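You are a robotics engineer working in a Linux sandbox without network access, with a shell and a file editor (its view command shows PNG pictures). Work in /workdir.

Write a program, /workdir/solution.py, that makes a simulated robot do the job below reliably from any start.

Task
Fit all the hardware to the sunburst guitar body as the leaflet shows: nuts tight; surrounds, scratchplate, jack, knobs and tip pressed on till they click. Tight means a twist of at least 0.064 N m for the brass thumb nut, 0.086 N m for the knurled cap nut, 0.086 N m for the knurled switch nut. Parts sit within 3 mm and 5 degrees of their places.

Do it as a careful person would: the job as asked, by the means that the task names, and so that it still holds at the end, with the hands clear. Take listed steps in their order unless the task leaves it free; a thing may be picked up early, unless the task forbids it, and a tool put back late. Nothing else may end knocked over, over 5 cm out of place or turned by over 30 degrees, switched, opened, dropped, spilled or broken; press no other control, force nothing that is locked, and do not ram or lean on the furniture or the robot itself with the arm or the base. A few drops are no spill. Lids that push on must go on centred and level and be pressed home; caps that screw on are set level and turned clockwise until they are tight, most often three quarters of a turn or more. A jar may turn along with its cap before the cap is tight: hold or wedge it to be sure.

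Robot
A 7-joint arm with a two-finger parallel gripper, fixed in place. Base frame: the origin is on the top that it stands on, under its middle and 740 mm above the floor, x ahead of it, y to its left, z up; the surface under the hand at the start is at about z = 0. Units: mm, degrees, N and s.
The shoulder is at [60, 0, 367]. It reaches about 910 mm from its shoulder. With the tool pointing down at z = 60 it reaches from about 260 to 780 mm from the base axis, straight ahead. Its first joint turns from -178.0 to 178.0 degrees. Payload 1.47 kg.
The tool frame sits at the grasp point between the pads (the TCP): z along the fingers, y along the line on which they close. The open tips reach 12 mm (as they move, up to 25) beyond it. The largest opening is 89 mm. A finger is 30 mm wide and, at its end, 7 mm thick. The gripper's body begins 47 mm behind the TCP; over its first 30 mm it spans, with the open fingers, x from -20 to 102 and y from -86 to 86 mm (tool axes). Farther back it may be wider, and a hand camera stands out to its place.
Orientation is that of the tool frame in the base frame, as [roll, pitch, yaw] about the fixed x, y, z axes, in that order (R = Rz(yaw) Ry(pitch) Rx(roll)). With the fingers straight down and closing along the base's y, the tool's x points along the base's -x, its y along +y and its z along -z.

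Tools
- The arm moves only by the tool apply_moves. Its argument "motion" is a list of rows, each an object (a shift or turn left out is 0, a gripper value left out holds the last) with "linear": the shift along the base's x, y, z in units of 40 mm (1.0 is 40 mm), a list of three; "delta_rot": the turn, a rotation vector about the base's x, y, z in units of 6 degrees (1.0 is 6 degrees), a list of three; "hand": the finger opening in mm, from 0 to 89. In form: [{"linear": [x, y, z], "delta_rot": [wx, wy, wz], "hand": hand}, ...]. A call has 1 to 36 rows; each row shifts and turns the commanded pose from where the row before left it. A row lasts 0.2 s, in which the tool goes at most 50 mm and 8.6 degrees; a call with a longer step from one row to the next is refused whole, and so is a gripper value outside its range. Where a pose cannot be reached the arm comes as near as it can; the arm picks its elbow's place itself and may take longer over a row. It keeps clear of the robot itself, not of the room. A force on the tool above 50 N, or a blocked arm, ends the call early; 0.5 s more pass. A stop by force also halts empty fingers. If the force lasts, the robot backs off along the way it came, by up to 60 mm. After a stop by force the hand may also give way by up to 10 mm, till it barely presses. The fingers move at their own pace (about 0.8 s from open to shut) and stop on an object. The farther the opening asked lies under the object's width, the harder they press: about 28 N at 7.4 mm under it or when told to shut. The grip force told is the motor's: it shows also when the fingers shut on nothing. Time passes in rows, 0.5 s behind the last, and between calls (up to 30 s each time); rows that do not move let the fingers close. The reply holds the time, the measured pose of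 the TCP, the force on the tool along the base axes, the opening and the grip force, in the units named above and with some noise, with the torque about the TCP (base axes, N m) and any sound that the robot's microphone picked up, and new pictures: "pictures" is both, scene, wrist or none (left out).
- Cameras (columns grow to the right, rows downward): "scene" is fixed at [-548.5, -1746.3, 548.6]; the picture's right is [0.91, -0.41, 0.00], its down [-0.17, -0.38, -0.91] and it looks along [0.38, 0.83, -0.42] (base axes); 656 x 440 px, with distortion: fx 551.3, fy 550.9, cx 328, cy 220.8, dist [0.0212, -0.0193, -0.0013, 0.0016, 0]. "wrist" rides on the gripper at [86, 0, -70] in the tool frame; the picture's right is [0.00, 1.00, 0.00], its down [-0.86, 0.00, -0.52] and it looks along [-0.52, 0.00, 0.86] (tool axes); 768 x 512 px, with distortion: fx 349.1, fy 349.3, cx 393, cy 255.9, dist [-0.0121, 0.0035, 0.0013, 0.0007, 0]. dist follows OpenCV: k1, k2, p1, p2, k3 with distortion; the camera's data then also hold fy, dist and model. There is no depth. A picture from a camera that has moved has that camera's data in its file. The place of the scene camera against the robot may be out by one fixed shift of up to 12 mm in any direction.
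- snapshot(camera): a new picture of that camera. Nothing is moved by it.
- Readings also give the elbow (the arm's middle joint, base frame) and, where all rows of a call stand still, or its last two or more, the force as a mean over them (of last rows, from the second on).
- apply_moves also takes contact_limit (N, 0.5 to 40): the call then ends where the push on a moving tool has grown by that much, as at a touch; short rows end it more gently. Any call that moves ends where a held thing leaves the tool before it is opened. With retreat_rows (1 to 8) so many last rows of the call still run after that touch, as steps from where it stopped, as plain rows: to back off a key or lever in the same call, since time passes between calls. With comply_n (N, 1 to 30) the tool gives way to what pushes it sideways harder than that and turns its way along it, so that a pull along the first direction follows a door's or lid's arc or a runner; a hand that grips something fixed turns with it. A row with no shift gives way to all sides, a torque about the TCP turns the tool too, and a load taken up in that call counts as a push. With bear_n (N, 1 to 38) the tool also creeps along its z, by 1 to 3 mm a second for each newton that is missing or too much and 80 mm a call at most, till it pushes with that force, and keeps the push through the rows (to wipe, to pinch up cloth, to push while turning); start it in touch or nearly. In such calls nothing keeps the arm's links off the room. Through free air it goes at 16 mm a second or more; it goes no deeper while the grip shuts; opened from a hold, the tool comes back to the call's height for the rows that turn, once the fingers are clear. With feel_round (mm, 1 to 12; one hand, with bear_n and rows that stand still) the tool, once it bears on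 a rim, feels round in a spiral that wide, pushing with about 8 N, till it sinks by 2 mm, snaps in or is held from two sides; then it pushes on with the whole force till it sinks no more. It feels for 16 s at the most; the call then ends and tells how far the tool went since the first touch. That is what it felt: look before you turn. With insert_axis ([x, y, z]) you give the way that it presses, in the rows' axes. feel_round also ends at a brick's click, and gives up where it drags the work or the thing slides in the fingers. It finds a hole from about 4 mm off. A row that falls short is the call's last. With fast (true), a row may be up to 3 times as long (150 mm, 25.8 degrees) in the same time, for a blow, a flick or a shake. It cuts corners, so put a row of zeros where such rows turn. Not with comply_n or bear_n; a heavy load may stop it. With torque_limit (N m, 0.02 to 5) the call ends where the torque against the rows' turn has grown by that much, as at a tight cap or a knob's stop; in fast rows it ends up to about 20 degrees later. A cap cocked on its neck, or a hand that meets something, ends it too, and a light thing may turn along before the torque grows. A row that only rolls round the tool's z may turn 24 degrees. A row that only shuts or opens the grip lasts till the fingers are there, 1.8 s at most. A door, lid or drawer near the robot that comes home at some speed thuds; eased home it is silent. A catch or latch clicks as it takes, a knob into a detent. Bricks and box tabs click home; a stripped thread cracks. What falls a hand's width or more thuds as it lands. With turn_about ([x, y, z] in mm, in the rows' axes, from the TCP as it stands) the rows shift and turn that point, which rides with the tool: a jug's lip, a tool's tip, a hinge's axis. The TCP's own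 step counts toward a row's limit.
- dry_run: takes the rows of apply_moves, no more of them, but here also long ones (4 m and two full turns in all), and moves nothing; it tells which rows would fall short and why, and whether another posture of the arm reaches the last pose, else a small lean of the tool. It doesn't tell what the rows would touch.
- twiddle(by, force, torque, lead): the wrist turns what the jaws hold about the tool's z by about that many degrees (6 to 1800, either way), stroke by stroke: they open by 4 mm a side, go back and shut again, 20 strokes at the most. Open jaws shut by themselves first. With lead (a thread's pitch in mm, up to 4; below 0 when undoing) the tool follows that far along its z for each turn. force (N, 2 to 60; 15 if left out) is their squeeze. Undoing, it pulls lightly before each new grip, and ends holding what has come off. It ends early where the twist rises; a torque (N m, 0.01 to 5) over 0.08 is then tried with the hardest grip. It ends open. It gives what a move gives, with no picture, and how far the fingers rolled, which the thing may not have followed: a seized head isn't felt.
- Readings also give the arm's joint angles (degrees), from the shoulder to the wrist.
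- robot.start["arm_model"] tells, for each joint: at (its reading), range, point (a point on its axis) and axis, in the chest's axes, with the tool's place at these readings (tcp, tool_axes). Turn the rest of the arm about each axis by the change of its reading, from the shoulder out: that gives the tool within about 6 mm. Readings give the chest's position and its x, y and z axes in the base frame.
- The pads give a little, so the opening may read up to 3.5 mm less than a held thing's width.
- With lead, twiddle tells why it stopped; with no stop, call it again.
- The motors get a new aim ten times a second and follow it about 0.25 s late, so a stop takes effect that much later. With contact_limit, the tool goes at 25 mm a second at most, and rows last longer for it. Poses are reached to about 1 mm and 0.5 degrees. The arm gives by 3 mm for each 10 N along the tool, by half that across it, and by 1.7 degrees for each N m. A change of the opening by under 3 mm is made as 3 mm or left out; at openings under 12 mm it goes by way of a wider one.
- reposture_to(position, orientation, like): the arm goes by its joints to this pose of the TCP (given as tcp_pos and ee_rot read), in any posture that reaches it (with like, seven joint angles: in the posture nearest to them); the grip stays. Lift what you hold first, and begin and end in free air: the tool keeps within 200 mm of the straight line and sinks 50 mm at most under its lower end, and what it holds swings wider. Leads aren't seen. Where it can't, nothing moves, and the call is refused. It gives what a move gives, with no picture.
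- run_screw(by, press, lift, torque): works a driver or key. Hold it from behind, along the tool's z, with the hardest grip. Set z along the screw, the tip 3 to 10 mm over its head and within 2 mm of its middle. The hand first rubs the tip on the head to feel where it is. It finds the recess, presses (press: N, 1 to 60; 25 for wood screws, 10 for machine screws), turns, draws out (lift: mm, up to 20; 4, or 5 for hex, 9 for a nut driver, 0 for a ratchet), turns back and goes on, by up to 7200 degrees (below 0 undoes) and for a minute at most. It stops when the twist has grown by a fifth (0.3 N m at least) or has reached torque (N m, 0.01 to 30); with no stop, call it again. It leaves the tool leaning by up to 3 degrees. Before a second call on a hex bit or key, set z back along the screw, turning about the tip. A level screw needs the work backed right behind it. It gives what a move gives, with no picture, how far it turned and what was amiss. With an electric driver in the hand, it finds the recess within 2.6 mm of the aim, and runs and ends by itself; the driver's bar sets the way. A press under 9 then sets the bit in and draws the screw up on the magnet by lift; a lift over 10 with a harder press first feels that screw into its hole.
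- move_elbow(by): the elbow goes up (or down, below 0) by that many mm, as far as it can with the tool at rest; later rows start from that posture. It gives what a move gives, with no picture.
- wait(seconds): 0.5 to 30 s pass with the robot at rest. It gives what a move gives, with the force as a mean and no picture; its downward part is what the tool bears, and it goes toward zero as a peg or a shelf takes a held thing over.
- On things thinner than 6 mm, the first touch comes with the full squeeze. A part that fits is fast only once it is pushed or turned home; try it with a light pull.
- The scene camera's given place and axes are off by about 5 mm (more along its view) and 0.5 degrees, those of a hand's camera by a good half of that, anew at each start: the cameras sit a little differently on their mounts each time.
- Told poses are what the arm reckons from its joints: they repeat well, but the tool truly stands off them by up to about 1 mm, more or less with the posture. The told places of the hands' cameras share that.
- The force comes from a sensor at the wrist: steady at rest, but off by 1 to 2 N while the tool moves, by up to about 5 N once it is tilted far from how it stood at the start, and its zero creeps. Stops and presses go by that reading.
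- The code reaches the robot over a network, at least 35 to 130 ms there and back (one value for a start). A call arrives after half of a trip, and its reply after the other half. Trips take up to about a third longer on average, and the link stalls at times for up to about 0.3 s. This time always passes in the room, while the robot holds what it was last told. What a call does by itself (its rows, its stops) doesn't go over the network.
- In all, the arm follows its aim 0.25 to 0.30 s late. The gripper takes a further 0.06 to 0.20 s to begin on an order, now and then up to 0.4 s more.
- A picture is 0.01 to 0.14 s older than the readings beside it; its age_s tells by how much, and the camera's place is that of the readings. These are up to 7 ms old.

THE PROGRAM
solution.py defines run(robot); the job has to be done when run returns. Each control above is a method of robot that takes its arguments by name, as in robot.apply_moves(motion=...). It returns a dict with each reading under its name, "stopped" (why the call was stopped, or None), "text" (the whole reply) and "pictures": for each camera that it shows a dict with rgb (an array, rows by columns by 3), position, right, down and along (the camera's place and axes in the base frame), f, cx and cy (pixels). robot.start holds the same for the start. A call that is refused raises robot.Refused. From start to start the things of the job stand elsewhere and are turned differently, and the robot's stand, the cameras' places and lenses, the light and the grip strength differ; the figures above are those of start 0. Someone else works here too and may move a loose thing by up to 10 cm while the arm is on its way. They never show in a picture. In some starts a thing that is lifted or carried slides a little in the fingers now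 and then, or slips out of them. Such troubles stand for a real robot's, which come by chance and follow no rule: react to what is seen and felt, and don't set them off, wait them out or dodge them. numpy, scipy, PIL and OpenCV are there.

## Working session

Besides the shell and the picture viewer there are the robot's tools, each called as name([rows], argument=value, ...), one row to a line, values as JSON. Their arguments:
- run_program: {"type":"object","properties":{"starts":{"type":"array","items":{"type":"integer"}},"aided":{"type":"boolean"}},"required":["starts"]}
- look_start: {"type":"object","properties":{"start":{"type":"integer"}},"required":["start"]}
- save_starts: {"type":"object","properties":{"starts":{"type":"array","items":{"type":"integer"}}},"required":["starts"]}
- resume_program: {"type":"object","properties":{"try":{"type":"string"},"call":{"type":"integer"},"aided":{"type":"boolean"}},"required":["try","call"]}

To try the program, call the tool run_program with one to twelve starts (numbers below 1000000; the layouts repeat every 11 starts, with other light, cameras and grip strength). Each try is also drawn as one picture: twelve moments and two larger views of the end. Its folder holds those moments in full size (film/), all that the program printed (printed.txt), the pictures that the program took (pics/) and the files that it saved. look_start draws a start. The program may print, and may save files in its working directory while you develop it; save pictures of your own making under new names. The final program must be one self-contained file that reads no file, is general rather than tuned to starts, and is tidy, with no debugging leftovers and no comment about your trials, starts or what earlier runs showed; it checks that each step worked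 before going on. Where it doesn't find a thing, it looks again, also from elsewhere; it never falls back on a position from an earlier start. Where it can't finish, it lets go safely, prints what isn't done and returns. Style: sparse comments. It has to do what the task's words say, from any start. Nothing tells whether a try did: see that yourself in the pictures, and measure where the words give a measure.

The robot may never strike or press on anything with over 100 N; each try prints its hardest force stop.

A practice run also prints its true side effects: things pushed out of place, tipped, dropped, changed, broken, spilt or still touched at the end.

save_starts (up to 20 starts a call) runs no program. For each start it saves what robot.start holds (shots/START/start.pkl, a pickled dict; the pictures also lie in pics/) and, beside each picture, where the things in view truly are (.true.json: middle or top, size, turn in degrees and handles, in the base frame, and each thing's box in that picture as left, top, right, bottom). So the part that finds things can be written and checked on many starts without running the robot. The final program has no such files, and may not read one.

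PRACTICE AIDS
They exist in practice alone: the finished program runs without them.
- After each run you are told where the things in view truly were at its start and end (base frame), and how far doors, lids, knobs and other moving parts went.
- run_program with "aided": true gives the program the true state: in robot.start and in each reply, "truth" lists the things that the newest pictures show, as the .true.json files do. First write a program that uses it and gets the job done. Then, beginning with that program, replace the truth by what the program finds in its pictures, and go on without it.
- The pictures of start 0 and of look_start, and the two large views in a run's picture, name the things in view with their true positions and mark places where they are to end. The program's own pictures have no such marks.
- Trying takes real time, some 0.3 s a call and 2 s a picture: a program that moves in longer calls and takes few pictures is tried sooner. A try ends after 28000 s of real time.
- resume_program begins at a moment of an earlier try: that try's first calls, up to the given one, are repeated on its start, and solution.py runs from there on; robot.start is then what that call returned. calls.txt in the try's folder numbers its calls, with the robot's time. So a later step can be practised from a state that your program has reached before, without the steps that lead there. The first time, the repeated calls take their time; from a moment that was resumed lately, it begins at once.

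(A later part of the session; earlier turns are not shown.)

```bash
cd /workdir; cat src/i_hand.py src/j_job.py
```

```text
# ---------------------------------------------------------------- taking, carrying and laying down

class Handler(Planner):
    def go(self, way):
        if not self.travel(way.top, way.joints):
            self.dead_ends.append(way.joints)
            self.check_grip()
            raise Setback('the way is barred')
        self.check_grip()

    def check_grip(self):
        if self.held and self.arm.width < self.held.kind.band.width - 5:
            self.lose()
            raise Setback('the part has left the fingers')

    def lose(self):
        self.fallen += (self.held.kind.upright,)
        self.lost, self.held = self.arm.pose(self.held.centre), None

    def descend(self, way, goal, force=4., beyond=0.):
        """Follows the way to a goal near its own, or till it meets something; tells how far above the goal it ends."""
        arm = self.arm
        poses = [Pose(pose.p + goal.p - way.goal.p, goal.R) for pose in way.poses[1:-1]]
        if arm.pose.p[2] > goal.p[2] + 12:
            poses.append(goal.shifted(Z * 9))
        if not poses or arm.move(*poses, stride=5, contact_limit=force + 2):
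            arm.touch(goal.shifted(-Z * beyond), force)
        return arm.pose.p[2] - goal.p[2]

    def leave(self, way):
        """Goes back along the way, from wherever on it the tool is. What doesn't come along is let go."""
        arm, here = self.arm, self.arm.pose
        offset = (here.p - way.goal.p) * [1, 1, 0] * (norm((here.p - way.goal.p)[:2]) < 12)
        poses = [Pose(pose.p + offset, here.R) for pose in way.poses[-2::-1] if pose.p[2] > here.p[2] - 1]
        if not poses or arm.move(*poses, stride=5, contact_limit=8):
            return self.check_grip()
        self.check_grip()
        held = self.held
        if held:
            self.lose()
            arm.hand(way.opening)
        arm.lift(way.top.p[2], 25)
        if held:
            raise Setback(f'the {held.kind.name} is stuck')

    def take(self, part, grip, way):
        arm, width = self.arm, part.kind.band.width
        arm.hand(grip.opening)
        self.go(way)
        view, others = arm.look(), [(other.shape, other.pose) for other in self.things(part)]
        if len(view.outline(part.shape, part.pose, others)[0]) > 25:
            pose, score = fit(part.shape, part.pose, [view], (7, 5, 3, 2), PLANAR, others, (1.,) * 6)
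            if score < 0.5 * part.score or norm(pose.p - part.pose.p) > 4:
                raise Setback(f'the {part.kind.name} is no longer there')
            part.pose = pose
        goal = grip.on(part)
        if self.descend(way, goal, beyond=1.5 * (part.kind.tips[0] < 0 and part.pose.tilt < 1)) > max(grip.bite - 2, 2):
            self.leave(way)
            raise Setback(f'the fingers met something above the {part.kind.name}')
        miss = goal.local(arm.pose.p) * [1, 0, 1]
        arm.hand(width - 8)
        if not width - 5 < arm.width < width + 3.5:
            arm.hand(grip.opening)
            self.leave(way)
            raise Setback(f'the fingers missed the {part.kind.name}')
        self.loose.remove(part)
        self.held = Part(part.kind, grip.tool.inv().shifted(-miss))
        self.leave(way)

    def lay(self, lean):
        """Lays the held part on a free place. One that is set on its edge there falls over as the fingers draw back."""
        arm, held = self.arm, self.held
        part = Part(held.kind, arm.pose @ held.pose)
        way = self.way_to_spot(part, held.pose, lean)
        if not way:
            raise GiveUp(f'there is no room for the {held.kind.name}')
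        self.go(way)
        self.descend(way, way.goal, 3, beyond=3)
        self.check_grip()
        part.pose, part.merit, self.held = arm.pose @ held.pose, 9., None
        self.loose.append(part)
        if held.kind.righting == SIDEWAYS:
            arm.touch(arm.pose.shifted(Z * 2.5))
        arm.hand(way.opening)
        if held.kind.righting == SIDEWAYS:
            arm.touch(arm.pose.shifted(unit(part.pose.R @ X * [1, 1, 0]) * 24), 8)
        elif lean > LEANS[1]:
            arm.touch(arm.pose.shifted(-50 * arm.pose.axis), 8, 5)
        arm.lift(way.top.p[2])

    def shift(self, *parts):
        """Lays the first of these parts that can be gripped on a free place, as upright as can be."""
        for part in parts:
            if self.plan_shift(part):
                part = part if part is self.seen else self.inspect(part)
                plan = part and self.plan_shift(part)
                if not plan:
                    raise Setback('a part has moved')
                self.take(part, *plan)
                return self.lay(plan[0].lean)
        raise Setback(f'the fingers have no room at the {parts[0].kind.name}')

    def fetch(self, seat):
        """Takes a part for the seat in a plain grip, and gives the way to the seat. What hinders is laid aside first."""
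        misfits = 0
        for self.shifts in range(7):
            part = self.locate(seat.kind)
            riders, grip = self.riders(part), None
            for grip, way in itertools.islice(() if riders or part.kind.righting else self.picks(part, True), 12):
                onward = self.way_to_seat(seat, grip.tool)
                if onward:
                    self.take(part, grip, way)
                    return onward
            misfits += bool(grip)
            if misfits == 2:
                raise OutOfReach(f'the place of the {seat.kind.name} is out of reach')
            self.shift(*riders or [part] + self.neighbours(part))
        raise Setback(f'the {seat.kind.name} does not lie right')

    def see_held(self, view):
        """Finds how the part sits in the fingers; tells whether that is still about as it was taken."""
        held, tool = self.held, self.arm.pose
        free = np.kron(np.eye(2), tool.R.T)[[0, 1, 2, 4, 5] if held.kind.period else [0, 1, 2]]
        pose, score = fit(held.shape, tool @ held.pose, [view], (6, 4, 3, 2, 2), free, stiffness=(2, 2, 12, 15, 15, 15))
        held.pose, held.score = tool.inv() @ pose, score
        return score > 0.2


# ---------------------------------------------------------------- fitting a part

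class Fitter(Handler):
    tried, clicks = None, 0

    def aim(self, seat, spin):
        """Looks at the seat and the held part; gives the tool's pose with the part on its seat."""
        view = self.arm.look()
        self.check_grip()
        if not self.see_held(view):
            raise Setback(f'the {seat.kind.name} has turned in the fingers')
        self.sight(view, seat.place.p, [(self.held.shape, self.arm.pose @ self.held.pose)])
        return self.body @ seat.place @ spin @ self.held.pose.inv()

    def insert(self, seat, way):
        """Lowers the held part till its seat has taken it; gives the tool's pose with the part right home."""
        arm, blocks = self.arm, self.arm.blocks
        self.go(way)
        spin = ((self.body @ seat.place).inv() @ way.goal @ self.held.pose).yaw
        spin = flat(0, 0, 0, round(spin / (seat.kind.period or 1)) * (seat.kind.period or 1))
        for attempt in range(3):
            arm.touch(self.aim(seat, spin).shifted(Z * (seat.entry + 16)), 8, 5)
            home = self.aim(seat, spin)
            if arm.touch(home.shifted(Z * (seat.entry + 5)), 6, 4):
                arm.touch(home.shifted(Z * (seat.drop or -1.5)))
            self.check_grip()
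            loose = not (seat.thread or seat.spots or attempt == 2)
            if arm.blocks == blocks and seat.entry + 4 > arm.pose.p[2] - home.p[2] > max(seat.drop + 2.5, 0 if loose else seat.entry - 6):
                arm.feel()
                self.check_grip()
            height = arm.pose.p[2] - home.p[2]
            if height < (seat.drop + 3 if loose else max(seat.entry - 4.5, 0.6 * seat.entry)):
                return home
            if seat.thread and arm.blocks == blocks and height < seat.entry + 4 and self.start_thread():
                return home
            self.leave(way)
            if arm.blocks > blocks:
                raise OutOfReach(f'the arm is blocked at the place of the {seat.kind.name}')
        raise Setback(f'the {seat.kind.name} does not go onto its seat')

    def start_thread(self):
        """Turns the held nut a little under a light push; tells whether it then stands a light pull."""
        self.arm.grind(4, -45)
        return not self.arm.touch(self.arm.pose.shifted(Z * 5), 3)

    def screw(self, seat, home):
        """Turns the nut in strokes about the yaw of the tool's home pose, till two in a row find it tight."""
        arm, (pitch, torque), width, tight = self.arm, seat.thread, seat.kind.band.width, 0
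        low, yaw = vec(*home.p[:2], TOP + seat.place.p[2] + seat.kind.tips[0] + reach(width)), facing(home.R)[0]
        for _ in range(round((seat.drop / pitch + 5) * 180 / seat.sweep)):
            tight = (tight + 1) * arm.twist(max(wrap(facing(arm.pose.R)[0] - yaw) + seat.sweep, 20), pitch, torque)
            if tight == 2 or arm.width < width + 2:
                break
            miss = low - arm.pose.p
            arm.move(Pose(arm.pose.p + miss * (np.abs(miss) > (1.5, 1.5, 0.8)), pointing(yaw + seat.sweep)))
        return tight == 2

    def press(self, seat, spot, insist):
        """Presses on the part with the fingertips, harder by stages. The full force waits till it has little way to go."""
        arm, clicks = self.arm, self.arm.clicks
        way = self.way_to_press(self.body(spot), seat.opening)
        if way:
            arm.hand(seat.opening)
            self.go(way)
            if self.descend(way, way.goal.shifted(Z * seat.drop), beyond=seat.drop + 3) > -2.3:
                for force in (16, 27, 38):
                    if arm.clicks == clicks and (force < 30 or insist or arm.pose.p[2] < way.goal.p[2] + 3):
                        arm.touch(arm.pose.shifted(-Z * (6 + force / 2.5)), force - np.clip(arm.force[2], 0, 10), 0.8)
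            self.leave(way)

    def regrip(self, seat, way, home, height):
        """Brings the fingers back round a part that sits that high on its seat."""
        self.arm.hand(way.opening)
        self.go(way)
        self.descend(way, home.shifted(Z * max(height, seat.drop * (not seat.thread))))

    def gap(self, seat, views=None):
        """How far above its place the part is seen to sit; None if it isn't seen there."""
        place, views = self.body @ seat.place, views or [self.arm.look()]
        self.sight(views[0], seat.place.p, [(seat.kind.shape, place)])
        shape, others = Group([(seat.kind.shape, seat.place)]), [(shape, self.body @ pose) for shape, pose in self.mounted()]
        while True:
            found = [fit(shape, self.body.shifted(Z * z), views, (4, 3, 2), np.eye(6)[[2]], others) for z in np.arange(-2, seat.entry + 2, 2.)]
            pose, score = max(found, key=lambda fitted: fitted[1])
            if views[1:] or (score > 0.25 and pose.p[2] < TOP + 2):
                return pose.p[2] - TOP if score > 0.2 else None
            self.arm.hand(89)
            views += self.look_round(place.p, 165, (-60, 0, 60), 40) or views

    def way_to_bare_seat(self, seat, body):
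        """The way to the seat with any plain grip."""
        kind, band = seat.kind, seat.kind.band
        middle = band.line[0] * [1, 1, 0] + Z * (kind.tips[1] + reach(band.width))
        tools = (Pose(middle + turn(Z, side) @ X * slide, pointing(side))
                 for side in band.sides[:2 if kind.period == 360 else 1] for slide in dict.fromkeys((0, band.slide, -band.slide)))
        return next(filter(None, (self.way_to_seat(seat, tool, body) for tool in tools)), None)

    def rediscover(self, seat):
        """After a setback the part may sit on its seat already. Gives its height there and the way to it, or None."""
        tried, self.tried = self.tried, None
        near = [part for part in self.loose if part.kind is seat.kind and norm((part.centre - self.body(seat.place.p))[:2]) < 8]
        if tried is seat and (near or seat.kind in self.missing()):
            self.arm.hand(89)
            way = self.way_to_bare_seat(seat, self.body)
            height = self.gap(seat, self.look_round(self.body(seat.place.p), 165, (-60, 0, 60), 40))
            if way and height is not None and (height < 2.5 or seat.thread or seat.spots):
                self.loose = [part for part in self.loose if part not in near]
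                return height, way
        return None

    def mount(self, seat):
        arm, found = self.arm, self.rediscover(seat)
        if found:
            height, way = found
            home, attempts = way.goal.shifted(-Z * seat.drop), range(1, 5)
        else:
            height, way, attempts = 0., self.fetch(seat), range(4)
            self.tried, self.clicks = seat, arm.clicks
            home = self.insert(seat, way)
        self.held, self.lost, clicks = None, self.body(seat.place.p), self.clicks
        for attempt in attempts:
            if attempt and seat.sweep:
                self.regrip(seat, way, home, height)
            tight = seat.thread and self.screw(seat, home)
            if seat.sweep and seat.spots and arm.clicks == clicks and (attempt or arm.pose.p[2] > home.p[2] + seat.drop + 2):
                arm.hand(0)
                arm.grind(13, seat.sweep, -seat.sweep, seat.sweep, 0)
            if seat.sweep or not attempt:
                arm.hand(way.opening)
                self.leave(way)
            if seat.spots and (arm.clicks == clicks or height > 2.5):
                self.press(seat, seat.spots[attempt % len(seat.spots)], attempt > 1)
            fast, height = tight or arm.clicks > clicks, self.gap(seat)
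            if height is None and not fast:
                break
            if (height is None or height < 2.5) and (fast or not (seat.thread or seat.clicks)):
                self.lost = None
                return self.fitted.append(seat)
            if attempt == 4 and seat.clicks and height < 1.5:
                print(f'The {seat.kind.name} is seen to be home, but no click was heard.')
                self.lost = None
                return self.fitted.append(seat)
            if not (seat.thread or seat.spots):
                break
        raise Setback(f'the {seat.kind.name} is not home and fast')


# ---------------------------------------------------------------- the job

class Job(Fitter):
    def __init__(self, arm):
        super().__init__(arm)
        self.dragged, self.barred = 0., []

    def reachable(self, seat, body):
        """Whether the part could be fitted with the guitar lying so. What is pressed has to be over the mat."""
        body = body.shifted(3 * unit((SHOULDER - body(seat.place.p)) * [1, 1, 0]))
        for point in map(body, seat.spots[:1]):
            if self.frame.local(point)[0] < MAT[:, 0].min() + 10 or not self.way_to_press(point, seat.opening, body):
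                return False
        return bool(self.way_to_bare_seat(seat, body))

    def make_room(self, seat):
        """Slides the guitar along its length where the robot is in its own way at this seat, if possible once for the next few."""
        @functools.cache
        def serves(seat, target):
            return (all(seat is not other or abs(target - there) > 15 for other, there in self.barred)
                    and self.reachable(seat, self.body.shifted(self.body.R @ X * (target - self.dragged))))

        if serves(seat, self.dragged):
            return
        targets = [target for target in sorted(range(-200, 71, 10), key=abs) if abs(target - self.dragged) > 6]
        for count, target in itertools.product((5 if seat.kind.shape is KNOB else 3, 2, 1), targets):
            seats = SEATS[len(self.fitted):][:count]
            if (all(serves(seat, target - spare * np.sign(target)) for seat in seats for spare in (0, 30 if seat.thread else 10))
                    and self.drag(target - self.dragged)):
                return
        if not self.reachable(seat, self.body):
            raise Setback(f'the place of the {seat.kind.name} is out of reach')

    def drag(self, distance):
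        """Slides the guitar by the tailpiece or, till that is on, by a cavity; tells whether there was a way to do so."""
        arm, step = self.arm, self.body.R @ X * distance
        skin = self.body(np.vstack([BODY_SKIN[::3]] + [pose(shape.skin[::3]) for shape, pose in self.mounted()]))
        swept = cKDTree(np.vstack([skin + step * share for share in np.linspace(0, 1, 2 + int(abs(distance) / 12))]))
        if swept.query(np.vstack([self.fixed] + [thing.skin for thing in self.things() if not thing.kind]))[0].min() < 3:
            return False
        bare = all(seat.kind.shape is not TAILPIECE for seat in self.fitted)
        grasp, opening, lean, play = (vec(0, 0, -8), 20, 18, 2.5) if bare else (vec(-90, 0, 5.5), 30, 0, 0)
        handle, moved, ahead = self.body(grasp), self.body.shifted(step), unit(step)
        for yaw in sorted(self.body.yaw + vec(90, -90), key=lambda yaw: abs(wrap(yaw - azimuth(handle)))):
            R = pointing(yaw, -lean if abs(wrap(yaw - azimuth(handle))) < 90 else lean)
            start = Pose(handle - R @ Z * reach(18), R)
            end = start.shifted(step)
            way = self.way_down(start, opening, self.cloud(start.p, 330))
            back = self.way_down(end, opening, self.cloud(end.p, 330, body=moved))
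            if way and back and all(self.hand_gap(start.shifted(step * share / 8), opening, self.fixed, 0) > 4 for share in range(8)):
                way.joints = self.stance(*way.poses, end, back.top)
                if way.joints is not None:
                    break
        else:
            return False
        for _ in range(5):
            blocking = [part for part in self.loose if swept.query(part.skin)[0].min() < 12]
            if blocking:
                self.shift(*blocking)
        arm.hand(opening)
        self.go(way)
        self.sight(arm.look(), grasp)
        before = self.body
        start = start.shifted(before(grasp) - handle)
        if self.descend(way, start) < 3:
            if bare:
                arm.haul(step + ahead * play)
                arm.move(arm.pose.shifted(-ahead * play))
            else:
                arm.hand(0)
                if 14 < arm.width < 21:
                    arm.haul(step)
                arm.hand(opening)
        self.body = before.shifted(ahead * ((arm.pose.p - start.p) @ ahead))
        arm.lift(max(way.top.p[2], back.top.p[2]))
        self.spot_guitar()
        gone = before.local(self.body.p)[0]
        self.dragged += gone
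        if abs(gone - distance) > 10:
            raise Setback('the guitar did not slide')
        return True

    def recover(self):
        """Frees the hand after a setback, and looks for the guitar and for what may have been lost."""
        if self.held:
            self.lay(np.clip(facing(self.held.pose.inv().R)[1], *LEANS))
        self.spot_guitar()
        if self.lost is not None:
            point, self.lost = self.lost * [1, 1, 0], None
            self.look_about(point, 130)

    def persist(self, step):
        """Tries a step till it works."""
        reason, self.dead_ends = None, []
        for _ in range(7):
            try:
                if reason:
                    self.recover()
                return step()
            except (Setback, self.arm.robot.Refused) as setback:
                reason = setback
        raise GiveUp(reason)

    def fit_next(self):
        seat = SEATS[len(self.fitted)]
        self.make_room(seat)
        try:
            self.mount(seat)
        except OutOfReach:
            self.barred.append((seat, self.dragged))
            raise

    def slide_back(self):
        if abs(self.dragged) > 25 and not self.drag(-self.dragged):
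            raise GiveUp('there is no way to slide the guitar back')

    def work(self):
        self.find_guitar()
        self.take_stock()
        while len(self.fitted) < len(SEATS):
            self.persist(self.fit_next)

    def let_go(self):
        """Lays down what is still held: on a free place or, failing that, right below the hand."""
        if self.held:
            with contextlib.suppress(GiveUp):
                self.persist(self.recover)
        if self.held:
            self.arm.touch(self.arm.pose.shifted(-Z * self.arm.pose.p[2]), 3)
            self.arm.hand(self.arm.width + 18)
            self.held = None


def run(robot):
    job = Job(Arm(robot))
    for stage in (job.work, job.let_go, lambda: job.persist(job.slide_back), lambda: job.arm.lift(260)):
        try:
            stage()
        except (GiveUp, Setback, robot.Refused) as reason:
            print(f'Stopped: {reason}.')
    undone = [seat.kind.name for seat in SEATS[len(job.fitted):]]
    print('Not fitted: ' + ', '.join(undone) + '.' if undone else 'All the hardware is fitted.')
```

```bash
cd /workdir; cat dev/hooks.py dev/sh.sh dev/ed.py dev/lib.py dev/x10.py dev/build.py; cat /tmp/r1.py
```

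```text
# ---- development hooks
import pickle, time, traceback, sys, os, functools
np.set_printoptions(suppress=True, precision=1, linewidth=190)
LOG = []; TAG = ['']; JOB = [None]; CALLS = [0]
_out = open('out.txt', 'w'); _raw = open('raw.txt', 'w')
def say(*a):
    print(*a, file=_out, flush=True); print('##', *a, file=_raw, flush=True)
_look = Arm.look
def look(self):
    v = _look(self); j = JOB[0]
    pic = dict(self.reply['pictures']['wrist'])
    LOG.append(dict(tag=TAG[0], pic=pic, width=self.width, q=self.joints, p=self.pose.p, R=self.pose.R, truth=self.reply.get('truth'), mount=self.mount.copy(), time=self.reply['time'],
                    body=j and j.body and (j.body.p, j.body.R), held=j and j.held and (j.held.kind.name, j.held.pose.p, j.held.pose.R), n=j and len(j.fitted)))
    v.index = len(LOG) - 1
    pic['rgb'] = cv2.imencode('.png', pic['rgb'])[1]
    return v
Arm.look = look
def save(): pickle.dump(LOG, open('log.pkl', 'wb'))
class Spy:
    def __init__(s, r): s.r, s.start, s.Refused = r, r.start, r.Refused
    def __getattr__(s, n):
        f = getattr(s.r, n)
        def g(**k):
            CALLS[0] += n != 'dry_run'
            try: r = f(**k)
            except s.Refused as e: print(CALLS[0], n, 'REFUSED', e, file=_raw); raise
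            m = k.get('motion', []); o = {a: b for a, b in k.items() if a not in ('motion', 'like', 'orientation', 'position')}
            d = sum((np.array(x.get('linear', [0, 0, 0])) * 40 for x in m), np.zeros(3))
            t = ' ; '.join(l for l in r['text'].split('\n') if not re.match(r'(time|tcp_pos|ee_rot|wrist_force|moment|width|grasp_force|joint angles|elbow|chest|mean force|truth|picture|New pic|joints allow)', l))
            t = t.replace('the force on the tool changed by as much as was asked', 'CONTACT'); t = re.sub('; the commanded pose [^;]*|stops so far[^;]*;?', '', t)
            if 'tcp_pos' in r:
                b = JOB[0] and JOB[0].body; p = b.local(r['tcp_pos']) if b else vec(*r['tcp_pos'])
                print(CALLS[0], f"t{r['time']:.0f}", n[:5], len(m), d if d.any() else '', m[0].get('hand', '') if m else '', o or '', '->', p, vec(*r['ee_rot']), 'F', vec(*r['wrist_force']), 'Mz', r['moment'][2], 'w', r['width'], t[:300], np.round(r['joint angles']).astype(int), file=_raw, flush=True)
            else: print(CALLS[0], n, t[:200], file=_raw, flush=True)
            return r
        return g
def state(j):
    P = lambda p: p and (p.p, p.R)
    return dict(mount=j.arm.mount, frame=P(j.frame), body=P(j.body), tray=j.tray and P(j.tray.pose), white=j.white, n=len(j.fitted), extra={k: v for k, v in vars(j).items() if isinstance(v, (int, float))},
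                loose=[(p.kind.name, P(p.pose), p.merit, p.score) for p in j.loose], time=j.arm.reply['time'])
def restore(j, s):
    j.arm.mount = s['mount']; j.settle(Pose(*s['frame']).shifted(Z * TOP)); j.body = Pose(*s['body']); j.white = s['white']; vars(j).update(s['extra'])
    j.tray = Part(None, Pose(*s['tray']), TRAY); j.fitted = SEATS[:s['n']]
    for n, p, m, sc in s['loose']:
        j.loose.append(Part(KINDS[n], Pose(*p))); j.loose[-1].merit, j.loose[-1].score = m, sc
CK = []
def checkpoint(j):
    CK.append(state(j)); pickle.dump(CK, open('ck.pkl', 'wb')); say(f'CK n={len(j.fitted)} t={CK[-1]["time"]} call={CALLS[0]} real={time.time() - T0:.0f} cpu={time.process_time():.0f}')
def resume(j, robot):
    import glob
    for f in sorted(glob.glob('/workdir/runs/*/ck.pkl'))[::-1]:
        for s in pickle.load(open(f, 'rb')):
            if abs(s['time'] - robot.start['time']) < 0.06: restore(j, s); say('resumed', f, s['n']); return True
    raise RuntimeError('no checkpoint at %s' % robot.start['time'])
TN={'brass thumb nut':'thumb nut','knurled cap nut':'cap nut','knurled switch nut':'switch nut','black switch washer':'washer','gold volume knob':'gold knob','black tone knob':'black knob','amber switch tip':'tip','round jack cup':'jack','guitar bridge':'bridge','guitar tailpiece':'tailpiece','nickel humbucker':'nickel pickup','black humbucker':'black pickup','cream pickup surround':'surround','blue block battery':'battery','cream scratchplate':'scratchplate'}
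def tr(j, kind, c):
    T = [t for t in (LOG[-1]['truth'] or []) if TN.get(t['name']) == kind.name] if LOG else []
    if not T: return ''
    t = min(T, key=lambda t: norm(vec(*t['centre']) - c))
    return f"[true-est {(vec(*t['centre']) - c) @ j.body.R} t{t.get('tilt')}]"
def spy(cls, name, after):
    f = getattr(cls, name)
    @functools.wraps(f)
    def g(j, *a, **k):
        old = TAG[0]; TAG[0] = name
        try: r = f(j, *a, **k)
        except (Setback, GiveUp) as e:
            if not hasattr(e, 'said'): e.said = 1; say(f'  !! {name} t{j.arm.reply["time"]:.0f} v{len(LOG)-1}:', e)
            raise
        finally: TAG[0] = old
        m = after(j, r, *a, **k)
        if m: say(f'  {name}', m)
        return r
    setattr(cls, name, g)
spy(Scout, 'inspect', lambda j, r, p: f'v{len(LOG)-1} {p.kind.name} ' + (f'{"" if r.kind is r.kind.upright else "ROLL%d" % r.kind.upright.toppled.index(r.kind)} {j.frame.local(r.centre)} t{r.pose.tilt:.0f} s{r.score:.2f} {tr(j, r.kind, r.centre)}' if r else 'GONE'))
spy(Scout, 'take_stock', lambda j, r, *a: f'{len(j.loose)} missing {[k.name for k in j.missing()]}')
spy(Scout, 'look_about', lambda j, r, p, h: f'v{len(LOG)-1} {j.frame.local(p)} missing {[k.name for k in j.missing()]}')
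spy(Scout, 'spot_guitar', lambda j, r: f'{j.frame.local(j.body.p)} {wrap(j.body.yaw - j.frame.yaw):.1f}')
spy(Handler, 'take', lambda j, r, p, g, w: f'{p.kind.name} lean {facing(w.goal.R)[1]:.0f}>{g.lean:.0f} roll {wrap(facing(w.goal.R)[0]-azimuth(w.goal.p)):.0f} bite {g.bite:.1f} w{j.arm.width} miss {j.held.pose.p - g.tool.inv().p}')
spy(Handler, 'lay', lambda j, r, l: f'{j.frame.local(j.loose[-1].centre)} t{j.loose[-1].pose.tilt:.0f}')
spy(Fitter, 'aim', lambda j, r, s, sp: f'v{len(LOG)-1} held {j.held.pose.p} t{(j.arm.pose @ j.held.pose).tilt:.1f} s{j.held.score:.2f} {tr(j, s.kind, j.arm.pose(j.held.centre))} body {j.frame.local(j.body.p)[:2]} {wrap(j.body.yaw - j.frame.yaw):.2f} s{j.sighted:.2f}')
spy(Fitter, 'insert', lambda j, r, s, w: f'off {(j.arm.pose.p - r.p) @ j.body.R} F{j.arm.force} clicks {j.arm.clicks}')
spy(Fitter, 'screw', lambda j, r, s, h: f'{r} off {(j.arm.pose.p - h.p) @ j.body.R}')
spy(Fitter, 'press', lambda j, r, s, *a: f'clicks {j.arm.clicks} stages {STAGES}')
STAGES = []
_touch = Arm.touch
def touch(a, g, f=4., st=2.):
    r = _touch(a, g, f, st)
    if TAG[0] != 'press': STAGES.clear()
    else: STAGES.append((round(float(f)), round(float(a.pose.p[2] - TOP - reach(a.width)), 1), a.clicks))
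    return r
Arm.touch = touch
spy(Fitter, 'regrip', lambda j, r, s, w, h, z: f'{z:.1f}')
spy(Fitter, 'gap', lambda j, r, s, *a: f'v{len(LOG)-1} {r and round(r, 1)} {tr(j, s.kind, (j.body @ s.place)(s.kind.shape.centre))}')
spy(Job, 'drag', lambda j, r, d: f'{d:.0f} {r} dragged {j.dragged:.1f}')
spy(Job, 'make_room', lambda *a: '')
spy(Fitter, 'mount', lambda *a: '')
spy(Fitter, 'start_thread', lambda j, r: f'{r}')
spy(Handler, 'leave', lambda *a: '')
def guarded(f):
    def run(robot):
        t = time.time()
        if 'arm_model' not in robot.start:
            robot.start['arm_model'] = pickle.load(open('/workdir/shots/0/start.pkl', 'rb'))['arm_model']
        try: f(Spy(robot))
        except Exception: say(traceback.format_exc()); print('CRASH', traceback.format_exc()[-200:])
        say('real time', round(time.time() - t)); save()
    return run

_fit_next = Job.fit_next
def fit_next(j):
    say('==', SEATS[len(j.fitted)].kind.name); _fit_next(j); checkpoint(j)
Job.fit_next = fit_next
_look2 = Arm.look
MAXT = [4000]; T0 = time.time()
def look2(a):
    if a.reply['time'] > MAXT[0]: raise RuntimeError('dev time limit')
    return _look2(a)
Arm.look = look2
_init = Job.__init__
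def init(j, arm): _init(j, arm); JOB[0] = j
Job.__init__ = init
_work = Job.work
def work(j):
    if j.arm.robot.start['time'] > 5:
        resume(j, j.arm.robot); j.find_guitar = lambda: 0; j.take_stock = lambda *a: vars(j).pop('take_stock')
    _work(j)
Job.work = work
_stock = Scout.take_stock
def stock(j, *a):
    _stock(j, *a)
    if not CK and not j.fitted: checkpoint(j)
Scout.take_stock = stock
_print = print

spy(Bench, 'untwist', lambda j, r: f'{j.arm.joints}')
START = int(re.search(r'start(\d+)', os.getcwd()).group(1))
spy(Fitter, 'rediscover', lambda j, r, s: r and f'{r[0]:.1f}')
show(){ awk -v a="$2" -v b="$3" '$0~a{f=1} f{print} f&&$0~b{exit}' runs/$1/raw.txt | sed "s/'contact_limit': /cl/; s/np.float64//; s/ apply / /; s/\[ */[/g; s/  */ /g" | cut -c1-${4:-200}; }
summ(){ for s in "${@:2}"; do echo "--- $s"; grep '!!\|GONE\|^CK\|real time\|Error' runs/$1_start$s/out.txt | cut -c1-150 | awk '/^CK/{last=$0; next} {if(last){print last; last=""} print}' | head -${N:-16}; done; }
def sub(p, a, b, new):
    p='/workdir/src/'+p; s=open(p).read(); i=s.index(a); j=s.index(b,i) if b else len(s); open(p,'w').write(s[:i]+new+s[j:])
def rep(p, a, b):
    p='/workdir/src/'+p; s=open(p).read(); assert a in s, a; open(p,'w').write(s.replace(a,b))
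import glob, pickle, json, time, os
_src = ''.join(open(f).read() for f in sorted(glob.glob('/workdir/src/*.py')))
_src=_src.replace('self.spacing, solids = spacing, list(solids)','self.solids=solids; self.spacing, solids = spacing, list(solids); self._h=hollows; self._l=list(lines)+([(cone[1],circle(cone[3]))] if cone else [])')
open('/workdir/dev/_all.py','w').write(_src)
exec(compile(_src, '/workdir/dev/_all.py', 'exec'))
def load(path, mount=np.zeros(6)):
    L = pickle.load(open(path, 'rb'))
    return L, [View(l['pic'], l.get('width', 88.8), mount) for l in L]
def vw(l):
    pic=dict(l['pic'])
    if pic['rgb'].ndim<3: pic['rgb']=cv2.imdecode(pic['rgb'],1)
    v=View(pic,l['width'],l['mount']); v.l=l; v.arm=Pose(l['p'],l['R']); v.body=l.get('body') and Pose(*l['body']); return v
def rlog(r): return pickle.load(open(glob.glob(f'/workdir/runs/{r}*/log.pkl')[0],'rb'))
def crop(view, centre, half_mm, size=300, items=(), label=''):
    uv = view.project(centre); k = size / 2 / (half_mm * view.scale(centre))
    M = np.array([[k, 0, size / 2 - k * uv[0]], [0, k, size / 2 - k * uv[1]]])
    im = cv2.warpAffine(view.rgb[:, :, ::-1].copy(), M, (size, size), flags=cv2.INTER_CUBIC)
    for it in items:
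        _, px, _, _ = view.outline(it[0], it[1])
        for p in px @ M[:, :2].T + M[:, 2]:
            cv2.circle(im, (int(p[0] * 16), int(p[1] * 16)), 12, it[2] if len(it) > 2 else (0, 255, 0), -1, cv2.LINE_AA, 4)
    if label: cv2.putText(im, label, (3, 14), 0, .45, (0, 255, 255), 1, cv2.LINE_AA)
    return im
def sheet(ims, cols, name='t'):
    ims = list(ims)
    while len(ims) % cols: ims.append(ims[0] * 0)
    cv2.imwrite(f'/workdir/pics/{name}.jpg', np.vstack([np.hstack(ims[i:i + cols]) for i in range(0, len(ims), cols)]), [1, 90])
np.set_printoptions(suppress=True, precision=2, linewidth=170)
def loadG(path):
    L, V = load(path); m, p, R = L[0]['G']
    for v in V: v.calibrate(m)
    return L, V, Pose(p, R)
def mosaic(V, G, ur, vr, z, cell, grid=100):
    P = plane(G, ur, vr, z - TOP, cell); best = np.zeros(P.shape[:2]); im = np.zeros(P.shape, 'u1')
    for v in V:
        px = v.project(P); d = v.pose.p - P; w = np.minimum(v.clearance(px) / 10, 1) * (d[..., 2] / np.linalg.norm(d, axis=-1)) ** 2 / d[..., 2]
        m = w > best; im[m] = v.sample(px, v.rgb)[m]; best[m] = w[m]
    im = im[::-1, :, ::-1].copy()
    for u in range(math.ceil(ur[0] / grid) * grid, ur[1], grid):
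        for w in range(math.ceil(vr[0] / grid) * grid, vr[1], grid):
            c = (int((u - ur[0]) / cell), int((vr[1] - w) / cell)); cv2.circle(im, c, 1, (0, 255, 0), -1)
            if w < vr[0] + grid: cv2.putText(im, str(u), c, 0, .4, (0, 255, 0))
            if u < ur[0] + grid: cv2.putText(im, str(w), c, 0, .4, (0, 255, 0))
    return im
exec(open('/workdir/dev/common.py').read())
def rims(shape, pose, views, span=3):
    "per rim: outward offset and height offset suggested by the pictures"
    hol = [(z, o) for z0, z1, o in shape._h for z in (z0, z1)]
    for kind, z, o in [('s', z, o) for z0, z1, o in shape.solids for z in (z0, z1)] + [('h',) + h for h in hol] + [('l',) + l for l in shape._l]:
        p, t = resample(o, 1.); p = np.c_[p, np.full(len(p), z)]; n = np.c_[t[:, 1], -t[:, 0], 0 * t[:, 0]]; t = np.c_[t, 0 * t[:, 0]]
        A, b, w = [], [], []
        for v in views:
            way = unit(pose.local(v.pose.p) - p); seen = ~shape.holds(p[:, None] + way[:, None] * shape.MARCH[:, None]).any(1)
            px = v.project(pose(p)); seen &= v.clearance(px) > 2
            if seen.sum() < 3: continue
            nn = unit(v.project(pose(p + .1 * t)) - px)[:, ::-1] * [1, -1]
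            off, wo = v.match(px[seen], nn[seen], span)
            A.append(np.c_[((v.project(pose(p + n)) - px) * nn).sum(1), ((v.project(pose(p + Z)) - px) * nn).sum(1)][seen]); b.append(off); w.append(wo)
        if not A: continue
        A, b, w = np.vstack(A), np.concatenate(b), np.concatenate(w); x = np.zeros(2)
        for _ in range(6):
            ww = w / (1 + ((b - A @ x) / .7) ** 2); x = np.linalg.solve(A.T @ (A * ww[:, None]) + np.eye(2), A.T @ (ww * b))
        print(f'   {kind} z={z} size={np.ptp(o,axis=0)} c={o.mean(0)} n={len(b)} worth={ww.mean():.2f} dr={x[0]:.2f} dz={x[1]:.2f}')
class FakeRobot:
    class Refused(Exception): pass
    def __init__(s, n=0):
        s.start = pickle.load(open(f'/workdir/shots/{n}/start.pkl', 'rb'))
def fake_arm(n=0):
    a = Arm(FakeRobot(n)); a.n = 0
    def jump(j, p): a.joints, a.pose, a.aim = j, p, p; a.n += 1; return True
    def move(*p, **k): a.joints = a.solve(p[-1], a.joints); a.pose = a.aim = p[-1]; return True
    a.jump, a.move, a.look = jump, move, lambda: (a.pose, a.joints, a.n)
    return a
TT = pickle.load(open('/workdir/dev/truth.pkl', 'rb'))
def survey(s):
    L, V, G = loadG(f'/workdir/runs/020_start{s}/log.pkl'); f = f'/workdir/dev/cal{s}.pkl'
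    if not os.path.exists(f):
        m, G, _ = calibrate(V[2:8], G, np.zeros(6)); pickle.dump((m, G.p, G.R), open(f, 'wb'))
    m, p, R = pickle.load(open(f, 'rb'))
    for v in V: v.calibrate(m)
    return V[2:], Pose(p, R)
def best_views(V, c, n=3, margin=12):
    return sorted([v for v in V if v.clearance(v.project(c)) > margin], key=lambda v: norm(v.pose.p - c))[:n]
TN={'brass thumb nut':'thumb nut','knurled cap nut':'cap nut','knurled switch nut':'switch nut','black switch washer':'washer','gold volume knob':'gold knob','black tone knob':'black knob','amber switch tip':'tip','round jack cup':'jack','guitar bridge':'bridge','guitar tailpiece':'tailpiece','nickel humbucker':'nickel pickup','black humbucker':'black pickup','cream pickup surround':'surround','blue block battery':'battery','cream scratchplate':'scratchplate'}
def truth_parts(s):
    T=[dict(t,kind=TN[t['name']]) for t in TT[s%11] if t['name'] in TN]
    if s%11==2: T.append(dict(kind='jack',centre=[274.5,-9,11],tilt=0,yaw=0))
    return T
def fake_bench(s, cls=None):
    V,G=survey(s); a=fake_arm(s); b=(cls or Planner)(a); b.settle(G)
    F,tp,tR,white=pickle.load(open(f'/workdir/dev/found{s}.pkl','rb')); b.white=white; b.tray=Part(None,flat(*tp[:2],0,Pose(tp,tR).yaw),TRAY)
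    b.loose=[Part(KINDS[n],Pose(p,R)) for n,p,R,m in F]
    for p in b.loose:
        if not p.kind.period:
            t=p.pose.tilt; t=0 if t<7 else 180 if t>173 else t; p.pose.R=turn(Z,heading(p.pose.axis))@turn(Y,t)
        b.ground(p)
    return b
def rl(r, s): return pickle.load(open(f'/workdir/runs/{r}_start{s}/log.pkl','rb'))
def ck_bench(run, s, k=-1, cls=None):
    c=pickle.load(open(f'/workdir/runs/{run}_start{s}/ck.pkl','rb'))[k]; a=fake_arm(s%11); j=(cls or Job)(a)
    a.mount=c['mount']; j.settle(Pose(*c['frame']).shifted(Z*TOP)); j.body=Pose(*c['body']); j.white=c['white']; vars(j).update(c['extra'])
    j.tray=Part(None,Pose(*c['tray']),TRAY); j.fitted=SEATS[:c['n']]
    for n,p,m,sc in c['loose']: j.loose.append(Part(KINDS[n],Pose(*p))); j.loose[-1].merit,j.loose[-1].score=m,sc
    return j
run = guarded(run)
"usage: build.py [exp.py]  -> solution.py = src/* (+ dev hooks + experiment)"
import glob, sys
s = ''.join(open(f).read() for f in sorted(glob.glob('/workdir/src/*.py')))
if len(sys.argv) > 1:
    s += open('/workdir/dev/hooks.py').read()
    for f in sys.argv[1:]:
        if f != '-': s += '\n' + open(f).read()
open('/workdir/solution.py', 'w').write(s); compile(s, 's', 'exec')
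exec(open('/workdir/dev/lib.py').read())
import glob
a=fake_arm()
acc=[];ref=[]
for f in sorted(glob.glob('/workdir/runs/03[234]_*/raw.txt')):
    q=None; held=False; nref=0
    for l in open(f):
        if l.startswith('##   take ') and 'lean' in l: held=True
        if re.match(r'##   (lay|insert|spot_guitar)|## ==',l) or 'left the fingers' in l or 'INJECTED' in l: held=False
        if l.startswith('##'): continue
        if 'REFUSED' in l:
            if nref==0: ref.append((f[14:25],l.split()[0],held,q))
            nref+=1; continue
        m=re.search(r'\[([-\d\s]+)\]\s*$',l)
        if not m: continue
        q2=np.array(m.group(1).split(),float)
        if len(q2)!=7: continue
        if ' repos ' in l and q is not None:
            P=[a.forward(q+(q2-q)*t)[0] for t in np.linspace(0,1,13)]
            tl=[angle(p.axis,-Z) for p in P]
            dev=max(min(angle(p.axis,unit(P[0].axis*(1-t)+P[-1].axis*t)) for t in np.linspace(0,1,8)) for p in P)
            acc.append((held,max(tl)-max(tl[0],tl[-1]),dev,q[5]*q2[5]<0,np.abs(q2-q).max(),f[14:25],l.split()[0],q,q2,nref))
        q=q2; nref=0
for h in (False,True):
    A=[x for x in acc if x[0]==h]
    print('held',h,len(A),'tilt excess',np.percentile([x[1] for x in A],[50,90,99,100]),'dev',np.percentile([x[2] for x in A],[50,90,99,100]),'cross',sum(x[3] for x in A))
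    for x in sorted(A,key=lambda x:-x[2])[:6]: print('   ',f'{x[1]:.0f} {x[2]:.0f}',x[5],x[6],x[7],x[8],x[9])
print('held crossing'); 
for x in [x for x in acc if x[0] and x[3]][:14]: print('   ',f'{x[1]:.0f} {x[2]:.0f}',x[5],x[6],x[7],x[8],x[9])
print(len(ref), sum(r[2] for r in ref))
for r in [r for r in ref if '034' in r[0] and '39' not in r[0][-2:]][:60]: print(r)
print('-----')
def metrics(q,q2):
    P=[a.forward(q+(q2-q)*t)[0] for t in np.linspace(0,1,17)]
    up=P[0].R.T@Z; t1=[angle(p.R@up,Z) for p in P]; tl=[angle(p.axis,-Z) for p in P]
    d=[norm(np.cross(p.p-P[0].p,unit(P[-1].p-P[0].p+1e-3))) for p in P]
    return max(tl)-max(tl[0],tl[-1]), max(t1)-t1[-1], max(t1), max(d), min(p.p[2] for p in P)-min(P[0].p[2],P[-1].p[2])
M=[(metrics(x[7],x[8]),x) for x in acc if x[0]]
for k in range(5):
    print(k,[round(m[0][k]) for m in sorted(M,key=lambda m:-abs(m[0][k]))[:12]])
# likely refused goals
for q,lean in ((vec(25,25,-16,146,-58,-39,18),40),(vec(9,10,-34,172,-60,-22,9),-10),(vec(3,10,-28,163,-88,-15,39),-10)):
    print(q)
    for side,r,z in ((0,390,220),(-20,390,380),(-40,500,90),(-70,450,90)):
        for l,roll in ((0,0),(lean,90),(lean,-90),(lean,0)):
            p=ring(side,r,z); p=Pose(p.p,pointing(side+roll,l)); q2=a.posture(p)
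            if q2 is not None: print('   ',side,r,z,l,roll,q2.round(),np.round(metrics(q,q2)))
```

```bash
cd /workdir; cat dev/t_travel.py; ls runs | tail -30; df -h . | tail -1; nproc; free -m
```

```text
exec(open('/workdir/dev/t_plan.py').read().split('for s in map')[0])
for s in map(int,sys.argv[1:]):
    b=fake_bench(s,Job); a=b.arm; o=[]; t00=time.time(); a.width=89
    a.hand=lambda w:setattr(a,'width',max(w,18))
    class V_:
        def __init__(s): s.pose=a.pose@View.NOMINAL
    a.look=V_
    b.sight=lambda *a:0; b.spot_guitar=lambda:0
    def go(w,what=''):
        if not b.travel(w.top,w.joints): pickle.dump((a.joints,w.joints,a.width,b.held and (b.held.kind.name,b.held.pose.p,b.held.pose.R),b.body.p,what),open(f'/tmp/bar{s}_{len(o)}.pkl','wb')); o.append(f'BARRED {what}'); a.jump(w.joints,w.top)
        elif abs(w.joints[2])>20: o.append(f'{what}~{w.joints[2]:.0f}')
    b.go=go
    def desc(w,g): a.move(g); return 0
    b.descend=desc; a.haul=lambda s:a.move(a.pose.shifted(s))
    def shift(*parts):
        for m in parts:
            r=b.plan_shift(m)
            if r: break
        else: o.append(f'NONE {parts[0].kind.name} {b.frame.local(parts[0].centre).round()}'); raise Setback
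        a.hand(r[0].opening); go(r[1],'S'+m.kind.name); tt=m.pose.tilt; l=facing((m.pose@r[0].tool).R)[1]
        w=b.way_to_spot(m,r[0].tool.inv(),r[0].lean); b.held=Part(m.kind,r[0].tool.inv()); go(w,'spot'); b.held=None
        fake_lay(b,m,r[0]); o.append(f"{m.kind.name} t{tt:.0f} {f'sk{r[0].skew} ' if r[0].skew else ''}{l:.0f}>{r[0].lean:.0f}")
    b.shift=shift
    n=len(b.survey()) if os.environ.get('SV') else 0; b.travel(viewpoint(b.body.p,300,azimuth(b.body.p),20))
    for seat in SEATS[:int(os.environ.get('N',20))]:
      try:
        d=b.dragged; b.make_room(seat)
        if d!=b.dragged: o.append(f'DRAG {seat.kind.name} {b.dragged:.0f}')
        part=[p for p in b.loose if p.kind is seat.kind][0]
        for b.shifts in range(5):
            a.hand(89); n=len(b.look_round(part.centre,165,(-60,0,60)))
            if n<3: o.append(f'{part.kind.name} views {n}')
            riders=b.riders(part); on=None
            for g,w in itertools.islice(() if riders else b.picks(part,True),12):
                on=b.way_to_seat(seat,g.tool)
                if on: break
            if on: break
            shift(*riders or [part]+b.neighbours(part))
        else: o.append(f'NOWAY {part.kind.name}'); raise Setback
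        a.hand(g.opening); go(w,part.kind.name); b.held=Part(part.kind,g.tool.inv()); go(on,'seat '+part.kind.name); b.held=None
        for sp in seat.spots:
            w=b.way_to_press(b.body(sp),seat.opening)
            if not w: o.append(f'NOPRESS {part.kind.name}')
            else: a.hand(seat.opening); go(w,'press')
      except Setback as e: o.append(str(e))
      b.loose=[p for p in b.loose if p not in [p for p in b.loose if p.kind is seat.kind][:1]]; b.fitted.append(seat)
    print(s,f'{time.time()-t00:.0f}s',' | '.join(o),flush=True)
031_start0
031_start1
031_start10
031_start12
031_start2
031_start3
031_start7
032_start22
032_start23
032_start24
032_start25
032_start27
032_start29
032_start32
033_start0
033_start1
033_start11
033_start13
033_start2
033_start5
033_start7
033_start8
034_start35
034_start36
034_start37
034_start38
034_start39
034_start41
034_start42
034_start43
/dev/vda        252G  8.1G   74G  10% /
2
               total        used        free      shared  buff/cache   available
Mem:            3984         301        3749          13         114        3682
Swap:              0           0           0
```

```bash
cd /workdir; for d in runs/032_start2[39] runs/034_*; do echo "--- $d"; grep -n -B3 -A0 'left the fingers' $d/raw.txt | grep -v '^--' | sed "s/'contact_limit': /cl/; s/np.float64//; s/ apply / /; s/\[ */[/g; s/  */ /g" | cut -c1-260 | head -16; done
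```

```text
--- runs/032_start23
934-782 t2223 6 [-0.1 0.4 -10.6] {cl4.0} -> [583. -215.8 -20.6] [-180. 0.1 -89.8] F [0. -0.1 -0.8] Mz -0.02 w 40.1 stops so far: 4, the hardest at 78 N ; stopped in row 6: CONTACT 
935-783 t2225 1 0.0 -> [583. -216. -19.6] [-179.9 0.1 -89.8] F [-1.1 -0.1 2. ] Mz -0.02 w 30.5 stops so far: 4, the hardest at 78 N 
936-784 t2225 11 [0. 0. 54.9] {cl8} -> [583.6 -216.3 -18. ] [-179.9 0.1 -89.8] F [-0.2 -0.3 0.2] Mz -0.02 w 0.0 stops so far: 5, the hardest at 78 N ; stopped in row 1: the force on the tool passed its limit at 71 N (the readings are from after the stop); the 
937:## !! leave t2225 v176: the part has left the fingers
971-814 t2291 12 [0. 0. 55.1] {cl8} -> [583.7 -198.5 34.4] [-179.8 -0.1 -89.8] F [0.2 -0.9 -1.3] Mz -0.01 w 30.5 stops so far: 5, the hardest at 78 N 
972-## take washer lean 0>0 roll -3 bite 1.6 w30.5 miss [-1. 0. -0.9]
973-815 t2293 repos 0 -> [601.7 -113.8 64.6] [180. -0.3 -74.1] F [-3.8 -1.9 -1.1] Mz -0.01 w 0.0 stops so far: 5, the hardest at 78 N ; stopped: the held thing left the tool; the commanded pose is now the measured one [-76 3 4 158 -1 18 3]
974:## !! insert t2293 v186: the part has left the fingers
1305-1086 t3012 5 [-0.3 0.4 -8.8] {cl4.0} -> [281.6 120.2 -12.7] [180. -48.5 -66.1] F [0.3 -1.8 -2. ] Mz 0.05 w 20.4 stops so far: 5, the hardest at 78 N ; stopped in row 5: CONTACT 
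1306-1087 t3013 1 0.0 -> [281.4 120.2 -12.4] [180. -48.5 -66.1] F [0.3 -1.5 -1.1] Mz 0.06 w 10.3 stops so far: 5, the hardest at 78 N 
1307-1088 t3014 11 [0. 0. 51.5] {cl8} -> [282.3 119.4 -4.3] [180. -48.5 -66.1] F [0.1 -2. -2. ] Mz 0.07 w 0.0 stops so far: 5, the hardest at 78 N ; stopped in row 2: the held thing left the tool; the commanded pose is now the measured one 
1308:## !! leave t3014 v243: the part has left the fingers
--- runs/032_start29
480-## take black pickup lean 0>0 roll 75 bite 7.5 w38.0 miss [0.4 0. -0.4]
481-416 t1423 repos 0 -> [-238.9 -334.5 121.8] [179.9 0. 158.2] F [-0.4 0.9 -1.3] Mz -0.02 w 38.0 [92 5 7 141 -1 34 -59]
482-417 t1424 repos 0 -> [-219.4 -219.2 115.4] [179.8 0.4 121.3] F [8.7 -1.4 -1.6] Mz -0.05 w 0.0 heard: thud ; stopped: the held thing left the tool; the commanded pose is now the measured one [82 3 1 145 -1 32 -38]
483:## !! insert t1424 v91: the part has left the fingers
926-## take gold knob lean 0>0 roll 4 bite 10.0 w24.4 miss [-0.5 0. 0.4]
927-772 t2333 repos 0 -> [505.7 25.9 109.6] [179.6 0.2 -29.7] F [-0.5 1.5 0.2] Mz 0.0 w 24.4 [-37 6 -6 142 0 32 -14]
928-773 t2335 repos 0 -> [283.1 119.7 100.4] [179.3 0.2 -19.1] F [-1.3 3.6 0.8] Mz -0.01 w 0.0 heard: thud ; stopped: the held thing left the tool; the commanded pose is now the measured one [-5 6 -3 144 -1 30 12]
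929:## !! insert t2335 v171: the part has left the fingers
--- runs/034_start35
688-584 t1728 11 [0. 0. 55.] {cl8} -> [-331.5 -245.1 34.4] [-180. 0.1 177.9] F [0.4 0. -0.1] Mz -0.01 w 46.1 [87 44 1 96 -1 40 -89]
689-## take surround lean 0>0 roll 90 bite 6.0 w46.1 miss [0. 0. -0.3]
690-585 t1731 repos 0 -> [-131.7 -256.2 173.9] [180. -0.4 90.7] F [0.3 0. 0.3] Mz -0.01 w 37.7 heard: thud ; stopped: the held thing left the tool [86 -4 2 142 0 42 -3]
691:## !! insert t1731 v128: the part has left the fingers
--- runs/034_start36
530-458 t1424 5 [-0.4 0.3 -8.6] {cl4.0} -> [-252. -21.3 -4.6] [-179.9 0. 108.1] F [-0.1 -0.3 0.1] Mz -0.01 w 46.8 [105 33 2 127 -3 20 1]
531-459 t1426 1 30.0 -> [-252.1 -21.6 -4.6] [-180. 0. 108.1] F [0. 0. 0.] Mz -0.03 w 38.0 [105 33 2 127 -3 20 1]
532-460 t1428 11 [0. 0. 54.4] {cl8} -> [-251.5 -21.8 45.7] [-180. -0.1 108.1] F [-0.2 -0.3 -0.3] Mz -0.02 w 29.5 stopped in row 11: the held thing left the tool [104 25 3 129 -3 26 1]
533:## !! leave t1428 v97: the part has left the fingers
617-534 reposture_to REFUSED it found no way there; nothing moved
618-535 t1590 repos 0 -> [639.2 -285.3 335.6] [179.9 0.2 -52.2] F [-0.3 -0.6 -1.2] Mz -0.03 w 70.0 [-52 -17 -1 125 0 72 0]
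619-536 t1594 repos 0 -> [576. -305.1 105.9] [-179.5 -40.1 24.1] F [0.3 -1. 0.2] Mz 0.08 w 60.8 heard: thud ; stopped: the held thing left the tool [-90 4 12 150 53 50 -146]
620:## !! lay t1594 v114: the part has left the fingers
--- runs/034_start37
--- runs/034_start38
--- runs/034_start39
--- runs/034_start41
--- runs/034_start42
180-164 t474 11 [0. 0. 54.6] {cl8} -> [448.4 -228.8 35.3] [-180. 0.1 -44.8] F [-0.1 0.1 -0.7] Mz 0.0 w 19.3 [-40 6 -2 165 1 9 2]
181-## take thumb nut lean 0>0 roll -3 bite 4.8 w19.3 miss [0.1 0. 0.3]
182-165 t476 repos 0 -> [425.1 0.3 110.1] [179.7 -0.3 -3.7] F [-0.6 -2.5 -1. ] Mz 0.0 w 11.5 heard: thud ; stopped: the held thing left the tool [2 -1 -4 152 -1 29 2]
183:## !! insert t476 v46: the part has left the fingers
321-## take bridge lean 0>0 roll -147 bite 8.5 w12.8 miss [-0.2 0. 0.6]
322-282 t830 repos 0 -> [378.5 244.2 76.6] [-180. -0.1 -118.7] F [0.3 0.2 -1.5] Mz 0.0 w 12.8 [24 30 -4 113 3 37 138]
323-283 t832 repos 0 -> [327.4 211. 229.7] [-178.7 0.3 -43.4] F [0.7 2. 3.7] Mz -0.02 w 4.9 heard: thud ; stopped: the held thing left the tool [24 5 0 120 1 54 68]
324:## !! insert t832 v70: the part has left the fingers
388-340 t946 5 [0.4 -0.2 -8.7] {cl4.0} -> [468. -266.7 -13.6] [179.7 0. -3.1] F [0. -0.4 -0.6] Mz -0.02 w 19.6 [-49 21 -1 159 -2 0 -45]
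389-341 t947 1 2.5 -> [468.2 -267. -13.6] [179.6 0. -3.1] F [0. -0.6 -0.6] Mz -0.02 w 12.8 [-49 21 -1 159 -2 0 -45]
390-342 t948 11 [0. 0. 54.6] {cl8} -> [467.7 -266.6 9.4] [179.7 0. -3.1] F [-0.2 -0.4 -0.7] Mz -0.01 w 1.6 stopped in row 5: the held thing left the tool [-49 15 0 160 -2 4 -45]
391:## !! leave t948 v84: the part has left the fingers
449-393 t1047 5 [-0.8 0.4 -9. ] {cl4.0} -> [461.8 -268.4 -14.4] [179.9 -0.2 38.6] F [0. -0.3 -0.4] Mz -0.02 w 19.3 [-51 21 0 160 -5 -1 -85]
450-394 t1048 1 2.5 -> [462. -268.4 -14.2] [179.9 -0.2 38.6] F [0.2 -0.6 -0.5] Mz -0.02 w 12.8 [-51 21 0 160 -5 -1 -85]
451-395 t1051 12 [0. 0. 55.2] {cl8} -> [461.6 -267.7 41.2] [179.9 -0.2 38.6] F [0. -0.4 -0.5] Mz -0.02 w 2.9 stopped in row 12: the held thing left the tool [-55 6 5 163 -2 11 -87]
452:## !! leave t1051 v98: the part has left the fingers
--- runs/034_start43
```

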